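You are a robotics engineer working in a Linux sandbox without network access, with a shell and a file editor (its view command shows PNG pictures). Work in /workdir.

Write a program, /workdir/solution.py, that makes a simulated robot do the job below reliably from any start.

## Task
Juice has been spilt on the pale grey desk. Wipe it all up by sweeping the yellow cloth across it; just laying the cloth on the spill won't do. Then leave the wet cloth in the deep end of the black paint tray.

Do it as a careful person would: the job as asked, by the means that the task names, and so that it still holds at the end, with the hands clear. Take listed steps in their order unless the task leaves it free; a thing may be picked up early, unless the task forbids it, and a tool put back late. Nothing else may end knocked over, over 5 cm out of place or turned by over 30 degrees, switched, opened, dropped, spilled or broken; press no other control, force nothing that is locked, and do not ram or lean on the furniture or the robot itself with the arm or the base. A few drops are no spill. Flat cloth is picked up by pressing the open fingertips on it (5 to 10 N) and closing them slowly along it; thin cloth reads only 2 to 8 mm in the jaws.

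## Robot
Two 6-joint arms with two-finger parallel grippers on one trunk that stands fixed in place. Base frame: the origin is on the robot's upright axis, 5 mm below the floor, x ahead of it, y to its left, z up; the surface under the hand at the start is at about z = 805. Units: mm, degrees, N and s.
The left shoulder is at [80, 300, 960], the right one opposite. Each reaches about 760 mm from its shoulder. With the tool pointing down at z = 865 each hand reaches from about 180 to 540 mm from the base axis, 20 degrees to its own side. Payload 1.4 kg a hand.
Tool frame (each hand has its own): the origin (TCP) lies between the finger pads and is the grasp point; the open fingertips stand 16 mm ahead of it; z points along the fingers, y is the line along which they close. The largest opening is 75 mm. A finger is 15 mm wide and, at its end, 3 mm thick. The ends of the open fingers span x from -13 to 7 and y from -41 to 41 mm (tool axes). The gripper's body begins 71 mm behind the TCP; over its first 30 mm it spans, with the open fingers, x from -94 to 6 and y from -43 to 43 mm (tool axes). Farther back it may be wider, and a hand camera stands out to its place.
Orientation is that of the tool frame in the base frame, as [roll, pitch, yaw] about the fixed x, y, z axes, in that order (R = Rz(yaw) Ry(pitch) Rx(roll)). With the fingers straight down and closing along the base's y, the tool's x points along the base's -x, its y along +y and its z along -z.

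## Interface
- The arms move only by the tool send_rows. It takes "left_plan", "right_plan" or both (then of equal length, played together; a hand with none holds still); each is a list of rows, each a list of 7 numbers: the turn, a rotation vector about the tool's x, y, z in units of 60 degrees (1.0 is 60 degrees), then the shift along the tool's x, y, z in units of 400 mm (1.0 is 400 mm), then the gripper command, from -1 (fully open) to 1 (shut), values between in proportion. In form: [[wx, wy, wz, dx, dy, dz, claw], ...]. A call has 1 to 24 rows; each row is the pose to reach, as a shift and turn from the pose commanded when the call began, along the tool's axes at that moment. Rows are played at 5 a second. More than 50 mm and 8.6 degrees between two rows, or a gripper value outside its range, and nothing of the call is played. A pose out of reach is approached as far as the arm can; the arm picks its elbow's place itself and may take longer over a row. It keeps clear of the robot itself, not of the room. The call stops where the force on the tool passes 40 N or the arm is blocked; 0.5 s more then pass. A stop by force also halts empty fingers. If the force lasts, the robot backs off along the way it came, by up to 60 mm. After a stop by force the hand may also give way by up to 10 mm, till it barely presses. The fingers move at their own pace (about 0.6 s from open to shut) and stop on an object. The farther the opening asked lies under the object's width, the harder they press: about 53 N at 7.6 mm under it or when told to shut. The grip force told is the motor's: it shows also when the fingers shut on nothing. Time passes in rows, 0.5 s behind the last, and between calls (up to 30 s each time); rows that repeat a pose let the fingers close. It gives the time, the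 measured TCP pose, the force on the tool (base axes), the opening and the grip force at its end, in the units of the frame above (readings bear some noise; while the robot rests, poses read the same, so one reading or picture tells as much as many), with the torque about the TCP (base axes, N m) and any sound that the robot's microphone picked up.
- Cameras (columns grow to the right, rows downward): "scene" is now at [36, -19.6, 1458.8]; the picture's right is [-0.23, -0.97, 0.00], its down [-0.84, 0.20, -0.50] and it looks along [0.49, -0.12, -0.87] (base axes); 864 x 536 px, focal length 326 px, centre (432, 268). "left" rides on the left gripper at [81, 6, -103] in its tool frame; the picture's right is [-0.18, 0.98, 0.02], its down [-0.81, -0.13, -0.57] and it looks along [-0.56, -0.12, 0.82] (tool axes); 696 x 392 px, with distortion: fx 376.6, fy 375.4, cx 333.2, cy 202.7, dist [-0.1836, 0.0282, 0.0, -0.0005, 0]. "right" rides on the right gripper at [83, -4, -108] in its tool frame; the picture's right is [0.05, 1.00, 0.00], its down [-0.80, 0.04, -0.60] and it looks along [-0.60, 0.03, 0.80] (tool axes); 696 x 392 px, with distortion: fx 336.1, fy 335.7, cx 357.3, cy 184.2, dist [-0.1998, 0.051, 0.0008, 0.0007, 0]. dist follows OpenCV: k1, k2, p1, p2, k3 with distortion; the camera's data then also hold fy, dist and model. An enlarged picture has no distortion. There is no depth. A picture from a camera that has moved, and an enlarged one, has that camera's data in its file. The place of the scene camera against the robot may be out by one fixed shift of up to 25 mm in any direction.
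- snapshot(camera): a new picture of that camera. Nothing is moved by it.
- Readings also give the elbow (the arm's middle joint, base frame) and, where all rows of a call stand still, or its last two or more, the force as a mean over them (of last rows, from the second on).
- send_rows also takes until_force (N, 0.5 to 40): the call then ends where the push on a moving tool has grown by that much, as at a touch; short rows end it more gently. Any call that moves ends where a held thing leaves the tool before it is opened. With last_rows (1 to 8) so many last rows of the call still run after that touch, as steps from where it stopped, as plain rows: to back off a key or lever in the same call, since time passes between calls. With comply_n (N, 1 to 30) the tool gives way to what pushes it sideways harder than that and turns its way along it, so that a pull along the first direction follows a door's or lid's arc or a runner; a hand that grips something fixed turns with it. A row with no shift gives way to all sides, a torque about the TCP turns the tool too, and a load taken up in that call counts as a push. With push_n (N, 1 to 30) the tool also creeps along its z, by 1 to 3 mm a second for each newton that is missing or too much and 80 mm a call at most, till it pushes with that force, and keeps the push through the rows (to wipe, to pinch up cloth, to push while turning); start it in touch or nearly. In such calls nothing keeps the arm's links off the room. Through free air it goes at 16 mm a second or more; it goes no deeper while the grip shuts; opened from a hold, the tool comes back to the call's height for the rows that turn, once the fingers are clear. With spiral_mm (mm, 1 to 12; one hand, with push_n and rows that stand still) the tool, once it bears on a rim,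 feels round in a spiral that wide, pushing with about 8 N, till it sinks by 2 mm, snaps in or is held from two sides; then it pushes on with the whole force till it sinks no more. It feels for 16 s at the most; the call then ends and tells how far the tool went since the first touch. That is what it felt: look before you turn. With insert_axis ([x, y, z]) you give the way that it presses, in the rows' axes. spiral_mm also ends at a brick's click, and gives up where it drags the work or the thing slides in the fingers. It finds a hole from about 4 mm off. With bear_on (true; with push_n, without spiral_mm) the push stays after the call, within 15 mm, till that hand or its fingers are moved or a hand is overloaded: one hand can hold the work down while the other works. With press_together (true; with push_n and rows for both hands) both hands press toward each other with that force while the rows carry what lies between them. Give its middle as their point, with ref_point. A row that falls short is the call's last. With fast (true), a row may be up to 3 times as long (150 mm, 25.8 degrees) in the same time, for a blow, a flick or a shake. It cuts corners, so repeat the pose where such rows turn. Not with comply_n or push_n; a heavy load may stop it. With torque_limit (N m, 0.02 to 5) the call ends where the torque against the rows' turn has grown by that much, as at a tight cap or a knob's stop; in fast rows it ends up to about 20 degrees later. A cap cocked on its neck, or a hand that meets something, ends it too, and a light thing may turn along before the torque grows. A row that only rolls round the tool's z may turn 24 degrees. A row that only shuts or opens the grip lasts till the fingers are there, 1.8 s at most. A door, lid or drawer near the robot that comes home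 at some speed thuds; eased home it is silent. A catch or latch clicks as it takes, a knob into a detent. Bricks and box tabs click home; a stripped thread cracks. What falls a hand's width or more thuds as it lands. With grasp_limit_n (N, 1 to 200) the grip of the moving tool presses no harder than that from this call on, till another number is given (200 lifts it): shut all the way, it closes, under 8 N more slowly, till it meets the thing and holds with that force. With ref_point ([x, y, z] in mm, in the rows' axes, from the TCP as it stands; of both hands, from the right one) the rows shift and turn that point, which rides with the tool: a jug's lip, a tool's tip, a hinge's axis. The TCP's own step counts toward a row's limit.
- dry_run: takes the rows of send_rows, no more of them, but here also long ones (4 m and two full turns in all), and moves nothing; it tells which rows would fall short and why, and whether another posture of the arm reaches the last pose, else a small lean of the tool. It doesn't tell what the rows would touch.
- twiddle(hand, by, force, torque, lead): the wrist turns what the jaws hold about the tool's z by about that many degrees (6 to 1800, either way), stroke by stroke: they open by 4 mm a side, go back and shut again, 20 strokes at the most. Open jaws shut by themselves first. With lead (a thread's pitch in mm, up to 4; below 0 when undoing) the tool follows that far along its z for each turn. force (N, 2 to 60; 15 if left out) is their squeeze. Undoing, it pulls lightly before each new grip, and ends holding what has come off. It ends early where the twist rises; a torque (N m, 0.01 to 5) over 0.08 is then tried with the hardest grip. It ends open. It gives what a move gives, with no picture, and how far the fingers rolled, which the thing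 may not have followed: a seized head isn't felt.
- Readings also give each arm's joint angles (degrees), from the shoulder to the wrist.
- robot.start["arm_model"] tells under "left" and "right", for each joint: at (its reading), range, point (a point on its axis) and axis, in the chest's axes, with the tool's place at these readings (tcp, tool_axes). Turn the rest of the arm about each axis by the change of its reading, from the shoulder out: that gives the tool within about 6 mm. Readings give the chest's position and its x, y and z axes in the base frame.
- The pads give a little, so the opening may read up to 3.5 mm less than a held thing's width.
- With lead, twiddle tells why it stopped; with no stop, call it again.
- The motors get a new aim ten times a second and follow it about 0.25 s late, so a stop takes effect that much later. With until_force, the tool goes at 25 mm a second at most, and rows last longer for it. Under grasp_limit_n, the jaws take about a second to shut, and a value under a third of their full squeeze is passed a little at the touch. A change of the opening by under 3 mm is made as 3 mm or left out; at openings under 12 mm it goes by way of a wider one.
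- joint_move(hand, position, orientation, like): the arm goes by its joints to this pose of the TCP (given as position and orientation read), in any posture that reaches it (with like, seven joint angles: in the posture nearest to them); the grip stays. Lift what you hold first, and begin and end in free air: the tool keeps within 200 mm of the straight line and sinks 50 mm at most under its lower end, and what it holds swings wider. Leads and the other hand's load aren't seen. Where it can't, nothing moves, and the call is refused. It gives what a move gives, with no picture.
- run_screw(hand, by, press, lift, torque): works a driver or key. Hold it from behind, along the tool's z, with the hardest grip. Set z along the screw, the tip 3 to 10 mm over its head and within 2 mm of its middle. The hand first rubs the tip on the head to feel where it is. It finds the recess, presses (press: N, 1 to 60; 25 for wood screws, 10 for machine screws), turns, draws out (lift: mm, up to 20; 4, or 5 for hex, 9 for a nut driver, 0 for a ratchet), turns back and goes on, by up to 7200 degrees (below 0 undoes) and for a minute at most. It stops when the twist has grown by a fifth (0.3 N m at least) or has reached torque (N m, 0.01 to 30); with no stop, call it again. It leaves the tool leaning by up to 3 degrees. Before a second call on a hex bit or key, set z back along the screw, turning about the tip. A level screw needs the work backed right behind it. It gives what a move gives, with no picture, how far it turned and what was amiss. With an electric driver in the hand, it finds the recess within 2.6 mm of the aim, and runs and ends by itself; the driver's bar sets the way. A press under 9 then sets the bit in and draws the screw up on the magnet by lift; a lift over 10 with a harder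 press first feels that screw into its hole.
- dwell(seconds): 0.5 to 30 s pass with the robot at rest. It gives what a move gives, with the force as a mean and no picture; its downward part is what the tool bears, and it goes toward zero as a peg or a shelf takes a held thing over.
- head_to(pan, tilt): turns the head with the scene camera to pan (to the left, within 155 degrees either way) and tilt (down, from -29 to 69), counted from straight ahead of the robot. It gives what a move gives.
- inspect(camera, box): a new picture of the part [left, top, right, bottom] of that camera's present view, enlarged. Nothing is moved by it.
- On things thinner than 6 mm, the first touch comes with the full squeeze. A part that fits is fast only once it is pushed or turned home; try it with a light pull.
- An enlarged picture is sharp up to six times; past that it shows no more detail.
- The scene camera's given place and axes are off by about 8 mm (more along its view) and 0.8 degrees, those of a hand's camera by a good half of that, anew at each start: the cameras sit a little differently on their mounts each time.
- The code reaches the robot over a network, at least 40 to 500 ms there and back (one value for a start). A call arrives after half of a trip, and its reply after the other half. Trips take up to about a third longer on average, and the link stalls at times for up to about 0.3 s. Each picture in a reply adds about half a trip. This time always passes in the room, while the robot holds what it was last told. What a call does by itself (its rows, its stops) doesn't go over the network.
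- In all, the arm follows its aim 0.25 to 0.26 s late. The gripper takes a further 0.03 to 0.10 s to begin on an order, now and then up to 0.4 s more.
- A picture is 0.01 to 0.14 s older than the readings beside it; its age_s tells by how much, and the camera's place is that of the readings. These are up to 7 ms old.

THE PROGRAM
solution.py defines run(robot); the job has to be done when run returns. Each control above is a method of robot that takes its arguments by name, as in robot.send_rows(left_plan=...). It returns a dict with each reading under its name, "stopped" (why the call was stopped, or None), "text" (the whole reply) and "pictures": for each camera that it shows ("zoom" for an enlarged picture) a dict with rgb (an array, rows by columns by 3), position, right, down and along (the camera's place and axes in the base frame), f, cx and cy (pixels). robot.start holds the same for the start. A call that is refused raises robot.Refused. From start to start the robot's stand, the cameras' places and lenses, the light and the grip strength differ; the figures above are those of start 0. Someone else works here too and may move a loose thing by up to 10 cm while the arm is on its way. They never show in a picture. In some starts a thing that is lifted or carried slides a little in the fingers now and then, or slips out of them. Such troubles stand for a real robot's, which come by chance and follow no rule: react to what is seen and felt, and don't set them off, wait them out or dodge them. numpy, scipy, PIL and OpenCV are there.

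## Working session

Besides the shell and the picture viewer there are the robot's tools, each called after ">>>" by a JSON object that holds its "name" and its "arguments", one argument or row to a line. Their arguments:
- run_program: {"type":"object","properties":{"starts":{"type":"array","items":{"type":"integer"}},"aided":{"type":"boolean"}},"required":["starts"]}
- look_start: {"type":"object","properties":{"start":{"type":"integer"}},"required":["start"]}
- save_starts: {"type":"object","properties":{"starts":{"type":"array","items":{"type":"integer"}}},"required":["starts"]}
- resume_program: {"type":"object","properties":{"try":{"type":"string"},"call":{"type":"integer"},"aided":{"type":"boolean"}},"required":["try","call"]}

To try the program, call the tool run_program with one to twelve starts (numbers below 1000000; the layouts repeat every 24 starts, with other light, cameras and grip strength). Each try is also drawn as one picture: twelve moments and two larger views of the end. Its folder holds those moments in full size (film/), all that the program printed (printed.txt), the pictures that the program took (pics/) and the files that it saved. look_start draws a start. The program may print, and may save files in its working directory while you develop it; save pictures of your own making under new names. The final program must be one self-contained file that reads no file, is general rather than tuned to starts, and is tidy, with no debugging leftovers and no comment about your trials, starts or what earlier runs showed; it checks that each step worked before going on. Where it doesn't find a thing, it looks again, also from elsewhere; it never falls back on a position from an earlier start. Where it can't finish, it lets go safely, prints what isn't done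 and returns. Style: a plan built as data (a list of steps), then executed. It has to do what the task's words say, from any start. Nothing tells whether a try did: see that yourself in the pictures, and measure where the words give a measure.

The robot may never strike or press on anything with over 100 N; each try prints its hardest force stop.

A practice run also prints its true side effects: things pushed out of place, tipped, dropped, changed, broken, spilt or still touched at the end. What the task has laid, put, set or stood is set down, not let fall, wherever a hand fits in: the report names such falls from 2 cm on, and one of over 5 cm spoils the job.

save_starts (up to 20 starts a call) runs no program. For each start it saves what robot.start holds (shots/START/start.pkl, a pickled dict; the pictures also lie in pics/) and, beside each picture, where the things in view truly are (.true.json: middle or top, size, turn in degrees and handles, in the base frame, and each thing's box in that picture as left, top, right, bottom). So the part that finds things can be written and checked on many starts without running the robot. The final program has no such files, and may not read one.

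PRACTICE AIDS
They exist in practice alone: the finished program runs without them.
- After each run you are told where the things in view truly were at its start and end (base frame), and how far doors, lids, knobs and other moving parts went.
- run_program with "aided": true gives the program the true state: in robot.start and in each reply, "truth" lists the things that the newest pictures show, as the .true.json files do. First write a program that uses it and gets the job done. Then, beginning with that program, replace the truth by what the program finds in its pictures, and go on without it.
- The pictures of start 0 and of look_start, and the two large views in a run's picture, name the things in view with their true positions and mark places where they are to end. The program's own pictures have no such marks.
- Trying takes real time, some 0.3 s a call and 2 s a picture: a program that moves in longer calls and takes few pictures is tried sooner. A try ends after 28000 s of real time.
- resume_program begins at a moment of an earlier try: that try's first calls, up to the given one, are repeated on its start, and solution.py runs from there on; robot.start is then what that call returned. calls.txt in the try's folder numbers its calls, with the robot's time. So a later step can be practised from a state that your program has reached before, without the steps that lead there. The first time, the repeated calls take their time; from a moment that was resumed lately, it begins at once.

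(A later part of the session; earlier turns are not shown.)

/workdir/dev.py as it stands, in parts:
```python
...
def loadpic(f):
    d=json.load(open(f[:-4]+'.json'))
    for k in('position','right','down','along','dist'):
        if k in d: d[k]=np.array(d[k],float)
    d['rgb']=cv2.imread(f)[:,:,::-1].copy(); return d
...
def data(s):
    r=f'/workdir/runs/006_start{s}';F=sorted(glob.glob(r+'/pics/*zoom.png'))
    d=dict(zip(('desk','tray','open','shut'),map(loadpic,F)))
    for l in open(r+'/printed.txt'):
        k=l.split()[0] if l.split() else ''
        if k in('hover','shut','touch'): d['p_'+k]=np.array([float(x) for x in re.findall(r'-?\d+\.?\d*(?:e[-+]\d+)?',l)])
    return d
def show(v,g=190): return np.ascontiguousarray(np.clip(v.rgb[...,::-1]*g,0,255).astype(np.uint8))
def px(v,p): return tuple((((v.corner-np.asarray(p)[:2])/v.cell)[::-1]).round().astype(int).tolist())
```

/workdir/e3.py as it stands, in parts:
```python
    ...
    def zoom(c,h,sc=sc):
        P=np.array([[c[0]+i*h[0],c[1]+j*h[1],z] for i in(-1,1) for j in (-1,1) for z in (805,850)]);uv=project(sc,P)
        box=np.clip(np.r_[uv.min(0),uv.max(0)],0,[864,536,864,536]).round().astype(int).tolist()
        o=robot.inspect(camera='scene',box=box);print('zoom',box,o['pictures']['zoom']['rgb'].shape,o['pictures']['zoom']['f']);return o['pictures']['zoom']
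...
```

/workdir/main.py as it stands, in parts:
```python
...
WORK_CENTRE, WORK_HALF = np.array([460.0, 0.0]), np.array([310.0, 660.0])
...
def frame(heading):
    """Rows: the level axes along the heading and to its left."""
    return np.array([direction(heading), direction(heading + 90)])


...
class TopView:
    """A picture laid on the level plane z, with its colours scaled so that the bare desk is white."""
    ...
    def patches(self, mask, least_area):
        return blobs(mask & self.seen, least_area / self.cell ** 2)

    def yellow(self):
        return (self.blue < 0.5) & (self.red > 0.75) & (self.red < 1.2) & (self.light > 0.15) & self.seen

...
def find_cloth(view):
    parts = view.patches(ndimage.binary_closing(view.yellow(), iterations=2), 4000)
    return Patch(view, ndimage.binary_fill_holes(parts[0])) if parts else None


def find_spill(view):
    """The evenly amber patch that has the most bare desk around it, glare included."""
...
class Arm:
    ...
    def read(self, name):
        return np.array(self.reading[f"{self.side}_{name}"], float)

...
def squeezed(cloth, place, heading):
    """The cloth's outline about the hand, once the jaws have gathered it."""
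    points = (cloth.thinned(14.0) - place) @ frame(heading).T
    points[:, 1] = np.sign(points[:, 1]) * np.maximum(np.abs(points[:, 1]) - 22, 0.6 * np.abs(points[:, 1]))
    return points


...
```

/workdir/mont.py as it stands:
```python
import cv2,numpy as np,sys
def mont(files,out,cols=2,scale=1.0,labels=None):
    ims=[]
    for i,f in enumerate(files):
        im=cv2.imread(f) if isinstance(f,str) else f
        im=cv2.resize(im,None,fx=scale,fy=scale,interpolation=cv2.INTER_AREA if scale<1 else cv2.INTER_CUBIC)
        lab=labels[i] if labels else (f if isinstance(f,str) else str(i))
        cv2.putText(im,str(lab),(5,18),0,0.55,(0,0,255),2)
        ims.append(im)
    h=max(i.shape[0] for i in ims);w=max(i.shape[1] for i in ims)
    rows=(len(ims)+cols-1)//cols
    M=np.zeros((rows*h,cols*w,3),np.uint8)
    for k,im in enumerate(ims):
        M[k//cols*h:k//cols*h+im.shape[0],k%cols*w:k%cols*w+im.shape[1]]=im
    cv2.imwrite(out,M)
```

>>> {"name": "run_program", "arguments": {
  "starts": [2,13,3,5,16,7,9,8,12,1],
  "aided": true
}}

```text
start 2: the program ran to its end; ended at 189 s after 97 calls; force stops 0; side effects: none; picture: runs/010_start2/film.png
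truly, at the start (base frame, mm): yellow cleaning cloth middle [349.0, 209.0, 811.0], its own corners [[381.0, 187.0, 802.0], [403.0, 304.0, 804.0], [246.0, 269.0, 809.0], [392.0, 231.0, 820.0]], 47% lying open; paint tray middle [386.0, -320.0, 831.0], turned -90.0 degrees; drinking glass middle [546.0, 274.0, 845.0], turned 82.0 degrees; filler jar middle [566.0, 415.0, 894.0], turned 120.0 degrees; filler jar lid middle [566.0, 415.0, 977.0], turned 120.0 degrees; crumpled snack packet middle [555.0, -137.0, 828.0]; lime middle [650.0, 265.0, 820.0], turned 92.0 degrees; green lunch bag middle [662.0, -295.0, 890.0]; green flask middle [660.0, 151.0, 913.0], turned 104.0 degrees; masking tape roll middle [618.0, 533.0, 823.0], turned 90.0 degrees; flask stopper middle [660.0, 151.0, 1031.0], turned 104.0 degrees; crumpled sandwich wrapper middle [570.0, -9.0, 822.0]; tape measure middle [755.0, 255.0, 835.0], turned 87.0 degrees; plastic cup middle [659.0, -29.0, 846.0], turned 53.0 degrees; green carrier bag middle [780.0, 457.0, 850.0]; sports bottle cap middle [766.0, 456.0, 973.0], turned 90.0 degrees
truly, at the end (base frame, mm): yellow cleaning cloth middle [403.0, -216.0, 823.0], its own corners [[403.0, -179.0, 807.0], [406.0, -171.0, 805.0], [285.0, -227.0, 815.0], [422.0, -194.0, 855.0]], 34% lying open; paint tray middle [386.0, -320.0, 831.0], turned -90.0 degrees; filler jar middle [566.0, 415.0, 894.0], turned 120.0 degrees; drinking glass middle [546.0, 274.0, 845.0], turned 82.0 degrees; masking tape roll middle [618.0, 533.0, 823.0], turned 90.0 degrees; black tool pouch middle [-50.0, -623.0, 814.0]
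Setback in 'wipe up the juice': the cloth left the left hand.
Done: no juice is seen on the desk, and the cloth lies in the tray's deep end.

start 13: the program ran to its end; ended at 197 s after 117 calls; force stops 0; side effects: none; picture: runs/010_start13/film.png
truly, at the start (base frame, mm): yellow cleaning cloth middle [440.0, 250.0, 822.0], its own corners [[532.0, 195.0, 812.0], [398.0, 284.0, 812.0], [320.0, 221.0, 817.0], [446.0, 319.0, 817.0]], 46% lying open; paint tray middle [421.0, -273.0, 840.0], turned -92.0 degrees; drinking glass middle [585.0, 218.0, 855.0], turned 93.0 degrees; filler jar middle [625.0, 456.0, 904.0], turned 118.0 degrees; crumpled snack packet middle [597.0, -96.0, 838.0]; filler jar lid middle [625.0, 456.0, 987.0], turned 118.0 degrees; green lunch bag middle [698.0, -257.0, 900.0]; lime middle [704.0, 303.0, 830.0], turned 91.0 degrees; crumpled sandwich wrapper middle [615.0, 31.0, 832.0]; green flask middle [740.0, 144.0, 923.0], turned 39.0 degrees; masking tape roll middle [680.0, 572.0, 833.0], turned 88.0 degrees; flask stopper middle [740.0, 144.0, 1041.0], turned 39.0 degrees; tape measure middle [810.0, 278.0, 828.0], turned 110.0 degrees
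truly, at the end (base frame, mm): yellow cleaning cloth middle [435.0, -169.0, 829.0], its own corners [[534.0, -206.0, 816.0], [375.0, -159.0, 817.0], [325.0, -192.0, 821.0], [422.0, -156.0, 815.0]], 33% lying open; paint tray middle [421.0, -265.0, 840.0], turned -92.0 degrees; filler jar middle [625.0, 456.0, 904.0], turned 118.0 degrees; black tool pouch middle [-23.0, -563.0, 824.0]; glove box middle [120.0, -800.0, 765.0], turned 149.0 degrees; drinking glass middle [585.0, 218.0, 855.0], turned 93.0 degrees; masking tape roll middle [680.0, 572.0, 833.0], turned 88.0 degrees
Setback in 'wipe up the juice': the cloth left the left hand.
Setback in 'wipe up the juice': about 371 square mm of juice are still seen.
Done: no juice is seen on the desk, and the cloth lies in the tray's deep end.

start 3: the program ran to its end; ended at 220 s after 120 calls; force stops 0; side effects: paint tray was pushed out of place; picture: runs/010_start3/film.png
truly, at the start (base frame, mm): yellow cleaning cloth middle [407.0, 306.0, 814.0], its own corners [[465.0, 254.0, 798.0], [399.0, 305.0, 798.0], [293.0, 350.0, 807.0], [436.0, 362.0, 816.0]], 39% lying open; paint tray middle [470.0, -200.0, 830.0], turned -84.0 degrees; drinking glass middle [515.0, 341.0, 840.0], turned 139.0 degrees; crumpled sandwich wrapper middle [621.0, 129.0, 818.0]; filler jar middle [573.0, 551.0, 889.0], turned 126.0 degrees; lime middle [673.0, 410.0, 815.0], turned 98.0 degrees; green flask middle [741.0, 224.0, 908.0], turned 68.0 degrees; plastic cup middle [715.0, 99.0, 841.0], turned 124.0 degrees; flask stopper middle [741.0, 224.0, 1026.0], turned 68.0 degrees; crumpled snack packet middle [620.0, 0.0, 824.0]; green lunch bag middle [742.0, -146.0, 886.0]; black tool pouch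 middle [69.0, -546.0, 810.0]; masking tape roll middle [612.0, 673.0, 818.0], turned 96.0 degrees; tape measure middle [820.0, 399.0, 830.0], turned 86.0 degrees
truly, at the end (base frame, mm): 
Setback in 'wipe up the juice': about 89 square mm of juice are still seen.
Setback in 'lay the cloth in the deep end': the cloth left the right hand.
Done: no juice is seen on the desk, and the cloth lies in the tray's deep end.

start 5: the program ran to its end; ended at 258 s after 153 calls; force stops 0; side effects: none; picture: runs/010_start5/film.png
truly, at the start (base frame, mm): yellow cleaning cloth middle [408.0, 296.0, 809.0], its own corners [[502.0, 205.0, 803.0], [488.0, 363.0, 802.0], [300.0, 352.0, 811.0], [425.0, 334.0, 813.0]], 61% lying open; paint tray middle [470.0, -211.0, 831.0], turned -84.0 degrees; drinking glass middle [565.0, 348.0, 845.0], turned 74.0 degrees; filler jar middle [574.0, 539.0, 894.0], turned 126.0 degrees; crumpled sandwich wrapper middle [622.0, 117.0, 822.0]; green flask middle [696.0, 312.0, 913.0], turned 91.0 degrees; lime middle [673.0, 398.0, 820.0], turned 98.0 degrees; flask stopper middle [696.0, 312.0, 1031.0], turned 91.0 degrees; crumpled snack packet middle [620.0, -12.0, 828.0]; green lunch bag middle [742.0, -157.0, 890.0]; plastic cup middle [757.0, 117.0, 846.0], turned 56.0 degrees; black tool pouch middle [68.0, -557.0, 814.0]; masking tape roll middle [614.0, 661.0, 823.0], turned 96.0 degrees; tape measure middle [810.0, 406.0, 818.0], turned 91.0 degrees
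truly, at the end (base frame, mm): yellow cleaning cloth middle [467.0, -117.0, 823.0], its own corners [[520.0, -111.0, 809.0], [507.0, -75.0, 806.0], [451.0, -169.0, 808.0], [505.0, -136.0, 806.0]], 25% lying open; paint tray middle [462.0, -217.0, 831.0], turned -92.0 degrees; black tool pouch middle [68.0, -557.0, 814.0]; filler jar middle [574.0, 539.0, 894.0], turned 126.0 degrees; drinking glass middle [565.0, 348.0, 845.0], turned 74.0 degrees; glove box middle [200.0, -817.0, 755.0], turned 97.0 degrees; masking tape roll middle [614.0, 661.0, 823.0], turned 96.0 degrees; flask stopper middle [696.0, 312.0, 1031.0], turned 91.0 degrees; lime middle [673.0, 398.0, 820.0], turned 98.0 degrees
Setback in 'lay the cloth in the deep end': the cloth left the right hand.
Setback in 'see that the desk is still dry': about 70 square mm of juice are still seen.
Done: no juice is seen on the desk, and the cloth lies in the tray's deep end.

start 16: the program ran to its end; ended at 164 s after 99 calls; force stops 0; side effects: none; picture: runs/010_start16/film.png
truly, at the start (base frame, mm): yellow cleaning cloth middle [432.0, 284.0, 818.0], its own corners [[438.0, 183.0, 811.0], [452.0, 278.0, 801.0], [388.0, 266.0, 801.0], [463.0, 354.0, 801.0]], 31% lying open; paint tray middle [452.0, -240.0, 830.0], turned -94.0 degrees; drinking glass middle [633.0, 254.0, 844.0], turned 51.0 degrees; filler jar middle [681.0, 482.0, 893.0], turned 116.0 degrees; crumpled snack packet middle [634.0, -69.0, 827.0]; green lunch bag middle [730.0, -233.0, 889.0]; filler jar lid middle [681.0, 482.0, 976.0], turned 116.0 degrees; green flask middle [748.0, 239.0, 912.0], turned 131.0 degrees; crumpled sandwich wrapper middle [657.0, 58.0, 821.0]; lime middle [755.0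, 326.0, 819.0], turned 89.0 degrees; flask stopper middle [748.0, 239.0, 1030.0], turned 131.0 degrees
truly, at the end (base frame, mm): yellow cleaning cloth middle [451.0, -134.0, 817.0], its own corners [[576.0, -112.0, 824.0], [467.0, -129.0, 805.0], [373.0, -126.0, 810.0], [417.0, -151.0, 805.0]], 47% lying open; paint tray middle [454.0, -237.0, 830.0], turned -93.0 degrees; black tool pouch middle [-2.0, -514.0, 813.0]; filler jar middle [681.0, 482.0, 893.0], turned 116.0 degrees; glove box middle [105.0, -809.0, 754.0], turned 175.0 degrees
Setback in 'lay the cloth in the deep end': the cloth left the right hand.
Done: no juice is seen on the desk, and the cloth lies in the tray's deep end.

start 7: the program ran to its end; ended at 208 s after 105 calls; force stops 0; side effects: none; picture: runs/010_start7/film.png
truly, at the start (base frame, mm): yellow cleaning cloth middle [533.0, 252.0, 817.0], its own corners [[504.0, 173.0, 801.0], [558.0, 188.0, 807.0], [482.0, 264.0, 801.0], [595.0, 294.0, 804.0]], 35% lying open; paint tray middle [486.0, -226.0, 829.0], turned -92.0 degrees; drinking glass middle [684.0, 264.0, 843.0], turned 124.0 degrees; filler jar middle [698.0, 501.0, 892.0], turned 118.0 degrees; crumpled sandwich wrapper middle [684.0, 77.0, 821.0]; crumpled snack packet middle [663.0, -50.0, 827.0]; filler jar lid middle [698.0, 501.0, 976.0], turned 118.0 degrees; green lunch bag middle [763.0, -212.0, 889.0]; lime middle [776.0, 347.0, 818.0], turned 90.0 degrees; green flask middle [796.0, 184.0, 911.0], turned 116.0 degrees; black tool pouch middle [38.0, -510.0, 812.0]; flask stopper middle [796.0, 184.0, 1029.0], turned 116.0 degrees
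truly, at the end (base frame, mm): yellow cleaning cloth middle [501.0, -126.0, 815.0], its own corners [[473.0, -193.0, 812.0], [553.0, -197.0, 813.0], [408.0, -159.0, 816.0], [578.0, -102.0, 813.0]], 38% lying open; paint tray middle [486.0, -230.0, 829.0], turned -92.0 degrees; black tool pouch middle [38.0, -510.0, 812.0]; filler jar middle [698.0, 501.0, 892.0], turned 118.0 degrees
Setback in 'lay the cloth in the deep end': the cloth left the right hand.
Done: no juice is seen on the desk, and the cloth lies in the tray's deep end.

start 9: the program ran to its end; ended at 178 s after 106 calls; force stops 0; side effects: none; picture: runs/010_start9/film.png
truly, at the start (base frame, mm): yellow cleaning cloth middle [514.0, 236.0, 822.0], its own corners [[571.0, 142.0, 808.0], [558.0, 329.0, 808.0], [454.0, 223.0, 808.0], [552.0, 288.0, 830.0]], 41% lying open; paint tray middle [459.0, -255.0, 836.0], turned -91.0 degrees; drinking glass middle [656.0, 299.0, 850.0], turned 72.0 degrees; filler jar middle [659.0, 476.0, 899.0], turned 119.0 degrees; filler jar lid middle [659.0, 476.0, 983.0], turned 119.0 degrees; crumpled snack packet middle [632.0, -72.0, 834.0]; lime middle [739.0, 323.0, 825.0], turned 91.0 degrees; green lunch bag middle [735.0, -236.0, 896.0]; crumpled sandwich wrapper middle [651.0, 51.0, 828.0]; green flask middle [754.0, 182.0, 918.0], turned 33.0 degrees; flask stopper middle [754.0, 182.0, 1036.0], turned 33.0 degrees; masking tape roll middle [713.0, 592.0, 828.0], turned 89.0 degrees; plastic cup middle [746.0, -23.0, 851.0], turned 73.0 degrees
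truly, at the end (base frame, mm): yellow cleaning cloth middle [453.0, -182.0, 830.0], its own corners [[546.0, -230.0, 812.0], [410.0, -181.0, 811.0], [462.0, -185.0, 822.0], [407.0, -133.0, 833.0]], 27% lying open; paint tray middle [466.0, -275.0, 836.0], turned -91.0 degrees; black tool pouch middle [16.0, -546.0, 819.0]; filler jar middle [659.0, 476.0, 899.0], turned 119.0 degrees; glove box middle [176.0, -816.0, 760.0], turned 141.0 degrees; drinking glass middle [656.0, 299.0, 850.0], turned 72.0 degrees
Setback in 'see that the cloth lies well': 0% of the cloth is seen outside the rim and 100% short of the deep end.
Done: no juice is seen on the desk, and the cloth lies in the tray's deep end.

start 8: the program ran to its end; ended at 168 s after 94 calls; force stops 0; side effects: none; picture: runs/010_start8/film.png
truly, at the start (base frame, mm): yellow cleaning cloth middle [453.0, 304.0, 817.0], its own corners [[454.0, 241.0, 800.0], [515.0, 271.0, 800.0], [421.0, 335.0, 800.0], [541.0, 318.0, 800.0]], 36% lying open; paint tray middle [486.0, -203.0, 829.0], turned -88.0 degrees; drinking glass middle [614.0, 288.0, 842.0], turned 113.0 degrees; crumpled sandwich wrapper middle [660.0, 113.0, 820.0]; green flask middle [724.0, 232.0, 910.0], turned 66.0 degrees; filler jar middle [642.0, 538.0, 891.0], turned 122.0 degrees; lime middle [731.0, 390.0, 817.0], turned 94.0 degrees; filler jar lid middle [642.0, 538.0, 975.0], turned 122.0 degrees; flask stopper middle [724.0, 232.0, 1028.0], turned 66.0 degrees; crumpled snack packet middle [650.0, -15.0, 826.0]; green lunch bag middle [761.0, -169.0, 888.0]; black tool pouch middle [62.0, -521.0, 812.0]
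truly, at the end (base frame, mm): yellow cleaning cloth middle [483.0, -92.0, 820.0], its own corners [[450.0, -123.0, 804.0], [521.0, -100.0, 805.0], [418.0, -66.0, 804.0], [556.0, -72.0, 805.0]], 25% lying open; paint tray middle [487.0, -206.0, 829.0], turned -88.0 degrees; black tool pouch middle [62.0, -521.0, 812.0]; filler jar middle [642.0, 538.0, 891.0], turned 122.0 degrees; glove box middle [208.0, -802.0, 752.0], turned 159.0 degrees; drinking glass middle [614.0, 288.0, 842.0], turned 113.0 degrees
Setback in 'pick up the cloth': the jaws shut on nothing.
Done: no juice is seen on the desk, and the cloth lies in the tray's deep end.

start 12: the program ran to its end; ended at 262 s after 119 calls; force stops 0; side effects: desk packet was pushed out of place; picture: runs/010_start12/film.png
truly, at the start (base frame, mm): yellow cleaning cloth middle [465.0, 244.0, 821.0], its own corners [[560.0, 198.0, 818.0], [483.0, 242.0, 807.0], [363.0, 291.0, 813.0], [493.0, 297.0, 823.0]], 35% lying open; paint tray middle [487.0, -199.0, 839.0], turned -86.0 degrees; drinking glass middle [587.0, 288.0, 850.0], turned 126.0 degrees; crumpled sandwich wrapper middle [650.0, 124.0, 827.0]; filler jar middle [618.0, 547.0, 899.0], turned 124.0 degrees; lime middle [712.0, 402.0, 825.0], turned 96.0 degrees; filler jar lid middle [618.0, 547.0, 982.0], turned 124.0 degrees; green flask middle [756.0, 233.0, 918.0], turned 146.0 degrees; crumpled snack packet middle [644.0, -5.0, 833.0]; green lunch bag middle [761.0, -155.0, 896.0]; flask stopper middle [756.0, 233.0, 1036.0], turned 146.0 degrees; black tool pouch middle [73.0, -530.0, 819.0]
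truly, at the end (base frame, mm): yellow cleaning cloth middle [467.0, 237.0, 815.0], its own corners [[500.0, 167.0, 807.0], [442.0, 239.0, 807.0], [425.0, 289.0, 807.0], [499.0, 253.0, 825.0]], 40% lying open; paint tray middle [485.0, -236.0, 839.0], turned -92.0 degrees; black tool pouch middle [73.0, -530.0, 819.0]; filler jar lid middle [618.0, 547.0, 982.0], turned 124.0 degrees; glove box middle [241.0, -836.0, 845.0], turned -117.0 degrees; filler jar middle [618.0, 547.0, 899.0], turned 124.0 degrees; drinking glass middle [587.0, 288.0, 850.0], turned 126.0 degrees
Setback in 'wipe up the juice': about 718 square mm of juice are still seen.
Setback in 'wipe up the juice': about 1121 square mm of juice are still seen.
Setback in 'wipe up the juice': about 1165 square mm of juice are still seen.
Setback in 'wipe up the juice': about 283 square mm of juice are still seen.
Setback in 'wipe up the juice': about 1013 square mm of juice are still seen.
Not done: wipe up the juice; get the cloth ready for the tray; lay the cloth in the deep end; take the hands away; see that the cloth lies well; see that the desk is still dry.

start 1: the program ran to its end; ended at 222 s after 101 calls; force stops 0; side effects: paint tray was pushed out of place; picture: runs/010_start1/film.png
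truly, at the start (base frame, mm): yellow cleaning cloth middle [514.0, 284.0, 808.0], its own corners [[530.0, 321.0, 797.0], [559.0, 380.0, 800.0], [408.0, 306.0, 803.0], [536.0, 318.0, 827.0]], 42% lying open; paint tray middle [498.0, -215.0, 826.0], turned -92.0 degrees; drinking glass middle [632.0, 306.0, 840.0], turned 103.0 degrees; filler jar middle [701.0, 514.0, 889.0], turned 118.0 degrees; crumpled sandwich wrapper middle [692.0, 90.0, 817.0]; filler jar lid middle [701.0, 514.0, 972.0], turned 118.0 degrees; crumpled snack packet middle [673.0, -38.0, 823.0]; green lunch bag middle [775.0, -198.0, 886.0]; lime middle [781.0, 361.0, 815.0], turned 91.0 degrees; green flask middle [807.0, 190.0, 908.0], turned 144.0 degrees; flask stopper middle [807.0, 190.0, 1026.0], turned 144.0 degrees
truly, at the end (base frame, mm): yellow cleaning cloth middle [546.0, -160.0, 814.0], its own corners [[586.0, -155.0, 802.0], [543.0, -182.0, 801.0], [466.0, -133.0, 801.0], [598.0, -142.0, 801.0]], 29% lying open; paint tray middle [525.0, -264.0, 826.0], turned -104.0 degrees; black tool pouch middle [53.0, -504.0, 809.0]; glove box middle [173.0, -786.0, 750.0], turned 87.0 degrees; filler jar lid middle [701.0, 514.0, 972.0], turned 118.0 degrees; drinking glass middle [632.0, 306.0, 840.0], turned 103.0 degrees; filler jar middle [701.0, 514.0, 889.0], turned 118.0 degrees
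Setback in 'wipe up the juice': about 116 square mm of juice are still seen.
Done: no juice is seen on the desk, and the cloth lies in the tray's deep end.
```

```bash
cd /workdir; cat > seq.py <<'E'
from dev import *
from main import *
import sys
ims=[];lab=[]
for r in sys.argv[2:]:
    Z=sorted(glob.glob(f'runs/{r}/pics/*zoom.png'))
    c=find_spill(TopView(loadpic(Z[0]),WORK_CENTRE,WORK_HALF,805)).centre
    for f in Z[7:-2]:
        ims.append(show(TopView(loadpic(f),c+[10,-20],np.array([200,300.]),815,2.0)));lab.append(r[9:]+':'+f[-12:-9])
mont(ims,'view/a.png',6,float(sys.argv[1]),lab)
E
python seq.py 1 010_start3 010_start1 010_start12; for s in 3 1 12; do grep "^sweep\|^grip\|FAULT" runs/010_start$s/log.txt | sed 's/\.0\b//g;s/, /,/g'| tr '\n' ';'; echo; done
```

```text
grip left [399,329,825,-27,14] cloth [396,320] offset [-1,-7] desk 805;sweep -84 18 spill [477,118];sweep -51 12 spill [477,118];grip right [439,37,816,22,14] cloth [437,34] offset [-1,-19] desk 796.4;FAULT;grip right [455,29,816,7,14] cloth [477,11] offset [-1,-19] desk 796.4;
grip left [487,274,825,17,14] cloth [484,275] offset [-9,2] desk 805;sweep -74 18 spill [535,89];sweep -103 12 spill [535,89];grip right [443,92,813,66,22] cloth [443,94] offset [-5,4] desk 793.1;
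grip left [460,252,825,-27,14] cloth [459,253] offset [-28,12] desk 805;sweep 69 18 spill [510,123];sweep 65 18 spill [510,123];sweep -52 16 spill [510,123];sweep -42 18 spill [510,123];sweep -34 12 spill [510,123];
```

View /workdir/view/a.png

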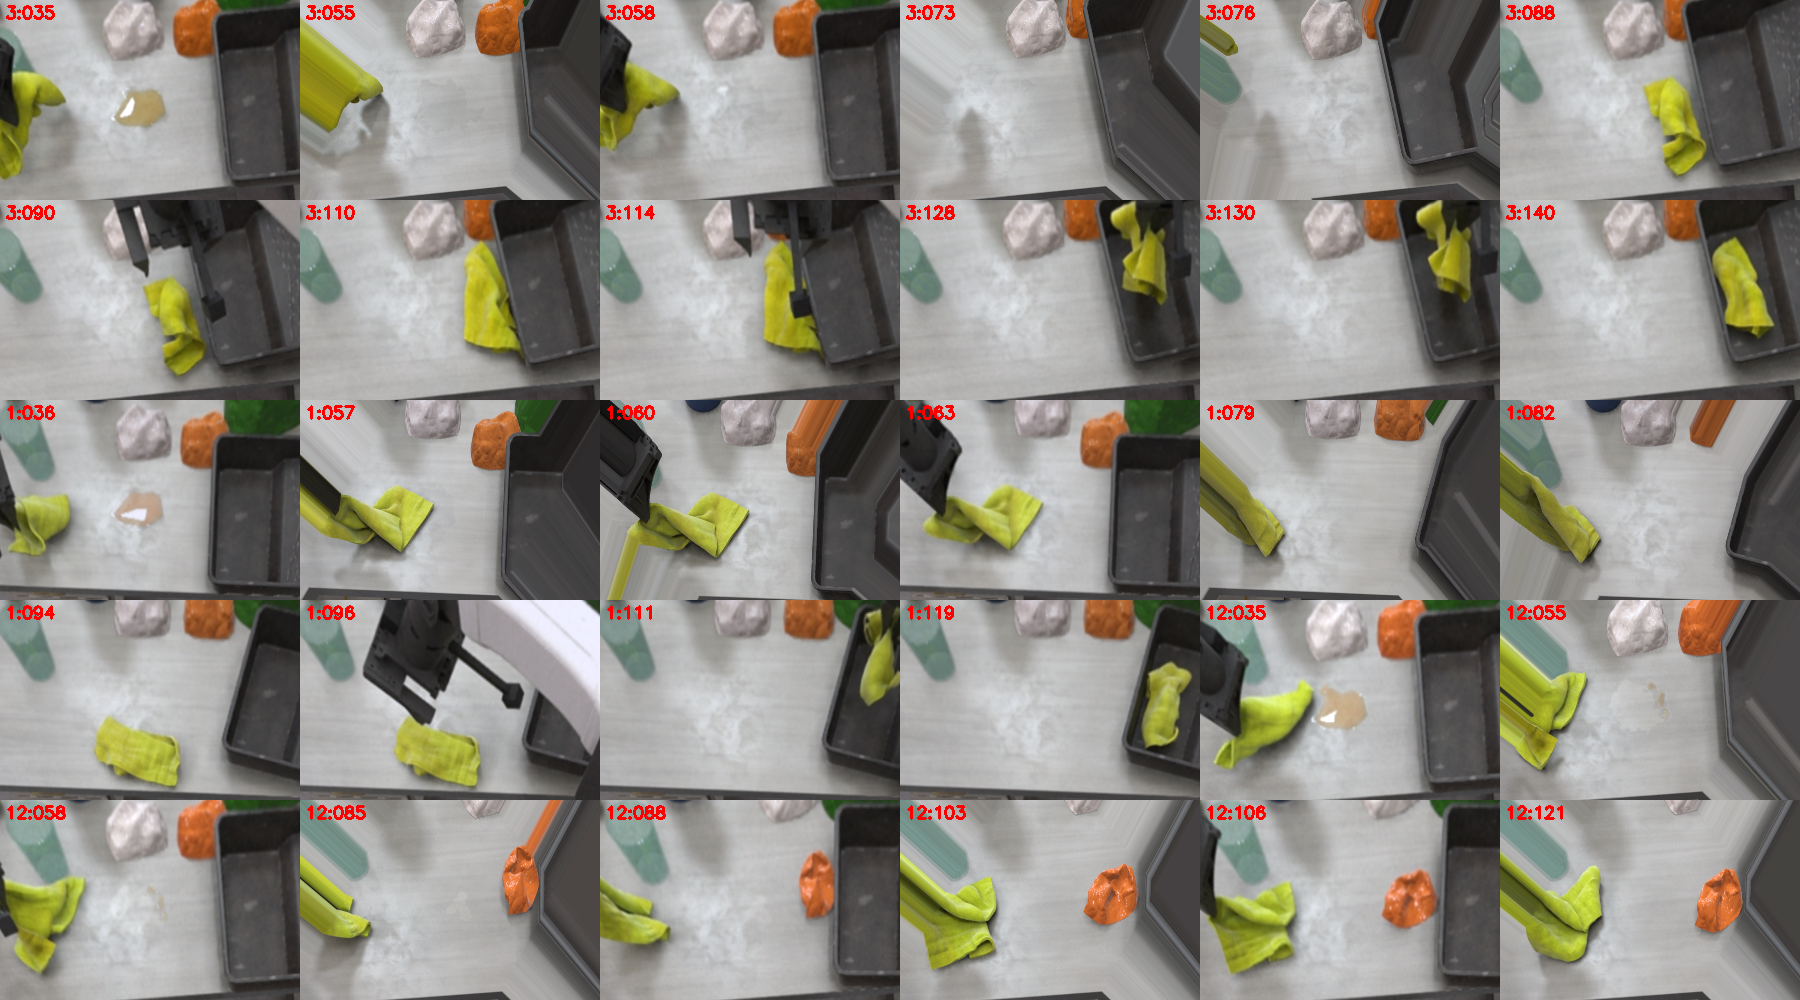

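```bash
cd /workdir && cat > t6.py <<'E'
from dev import *
from main import *
ims=[];lab=[]
for r in sorted(glob.glob('runs/009_*'))+['runs/010_start1','runs/010_start12','runs/008_start0','runs/008_start12','runs/008_start17','runs/008_start21']:
    Z=sorted(glob.glob(r+'/pics/*zoom.png'));Lg=open(r+'/log.txt').read().split('\n')
    l=[x for x in Lg if x.startswith('grip')][0];n=[float(x) for x in re.findall(r'-?\d+\.?\d*',l)];g=np.array(n[:5]);off=np.array(n[7:9])
    l=Lg[Lg.index('== wipe up the juice')-1];m=[float(x) for x in re.findall(r'-?\d+\.?\d*',l)];at=np.array(m[7:10]);w=m[10]
    desk=float([x for x in Lg if x.startswith('grip')][-1].split()[-1])
    c=find_cloth(TopView(loadpic(Z[5]),WORK_CENTRE,WORK_HALF,825));load=squeezed(c,g[:2]-off,g[3])
    v=TopView(loadpic(Z[7]),WORK_CENTRE,WORK_HALF,desk+50)
    P=np.vstack([v.xy[p] for p in v.patches(v.yellow(),300)]);P=P[np.linalg.norm(P-(at[:2]-off),axis=1)<230]
    loc=(P-(at[:2]-off))@frame(g[3]).T
    d=np.linalg.norm(loc[:,None]-load,axis=-1).min(1)
    print(r[5:],'w',w,'pred',load.min(0).round(),load.max(0).round(),'seen',loc.min(0).round(),loc.max(0).round(),'out',d.max().round(),(d>30).mean().round(2))
    im=show(v)
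    for p in at[:2]-off+load@frame(g[3]): cv2.circle(im,px(v,p),1,(255,0,0),-1)
    cv2.circle(im,px(v,at[:2]-off),3,(0,0,255),-1)
    x,y=px(v,at[:2]-off);im=cv2.copyMakeBorder(im,200,200,200,200,0)
    ims.append(im[y+100:y+300,x+100:x+300]);lab.append(r[14:])
mont(ims,'view/a.png',9,1,lab)
E
python t6.py
```

```text
009_start25 w 11.5 pred [-93. -50.] [72. 58.] seen [-62. -33.] [99. 63.] out 33.0 0.01
009_start26 w 8.1 pred [-103.  -41.] [104.  83.] seen [-88. -46.] [82. 47.] out 16.0 0.0
009_start27 w 13.1 pred [-111.  -43.] [109.  38.] seen [-94. -37.] [105.  57.] out 42.0 0.04
009_start29 w 8.6 pred [-120.  -40.] [121.  78.] seen [-100.  -92.] [84. 37.] out 55.0 0.08
009_start30 w 10.4 pred [-95. -39.] [115.  44.] seen [-90. -35.] [92. 49.] out 19.0 0.0
009_start31 w 9.0 pred [-81. -44.] [71. 48.] seen [-66. -76.] [89. 26.] out 35.0 0.01
009_start32 w 13.0 pred [-74. -51.] [84. 43.] seen [-78. -40.] [66. 31.] out 9.0 0.0
009_start33 w 9.4 pred [-70. -70.] [96. 57.] seen [-55. -49.] [70. 66.] out 48.0 0.06
009_start34 w 12.6 pred [-116.  -51.] [110.  42.] seen [-103.  -48.] [110.  54.] out 37.0 0.01
009_start35 w 9.1 pred [-60. -81.] [126.  42.] seen [-61. -94.] [168. 165.] out 186.0 0.03
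009_start37 w 11.6 pred [-110.  -43.] [118.  49.] seen [-111.  -70.] [224.  73.] out 135.0 0.03
009_start40 w 11.6 pred [-58. -51.] [70. 39.] seen [-50. -71.] [71. 26.] out 28.0 0.0
010_start1 w 4.8 pred [-88. -52.] [84. 42.] seen [ -38. -108.] [58. 20.] out 59.0 0.21
010_start12 w 5.3 pred [-116.  -30.] [109.  46.] seen [-71. -78.] [137.  39.] out 62.0 0.19
008_start0 w 12.4 pred [-100.  -33.] [101.  59.] seen [-102.  -38.] [88. 59.] out 52.0 0.06
008_start12 w 14.3 pred [-116.  -30.] [109.  46.] seen [-87.  -9.] [90. 71.] out 52.0 0.05
008_start17 w 12.8 pred [-42. -83.] [128.  31.] seen [-53. -79.] [103. 215.] out 208.0 0.05
008_start21 w 12.9 pred [-111.  -47.] [107.  30.] seen [-93. -58.] [85. 46.] out 26.0 0.0
```

View /workdir/view/a.png

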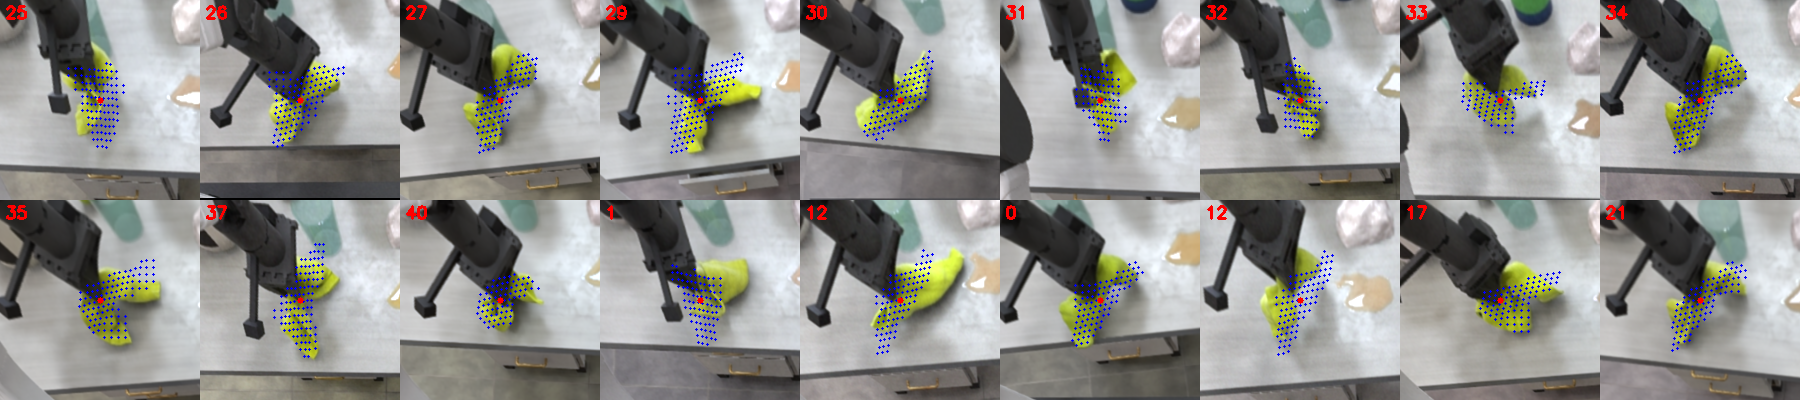

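```bash
cd /workdir && python -c "
from dev import *
ims=[];lab=[]
for r in sorted(glob.glob('runs/010_*')):
    F=sorted(glob.glob(r+'/dbg*dry.png'));L=[l for l in open(r+'/log.txt') if l.startswith('close-up')]
    for f,l in zip(F,L):
        if l.split()[1:]!=['0','0']: ims.append(cv2.imread(f));lab.append(r[14:]+' '+' '.join(l.split()[1:]))
mont(ims,'view/a.png',6,1,lab)"; grep "^sweep\|^grip\|FAULT" runs/010_start13/log.txt | sed 's/\.0\b//g;s/, /,/g'| tr '\n' ';'
```

```text
grip left [433,263,825,-17,14] cloth [434,255] offset [-15,31] desk 805;sweep -92 18 spill [478,41];FAULT;grip left [433,47,828,-85,14] cloth [415,48] offset [-15,31] desk 807.7;sweep -72 18 spill [478,41];sweep -96 16 spill [478,41];grip right [379,5,828,33,14] cloth [382,3] offset [-21,29] desk 807.7;
```

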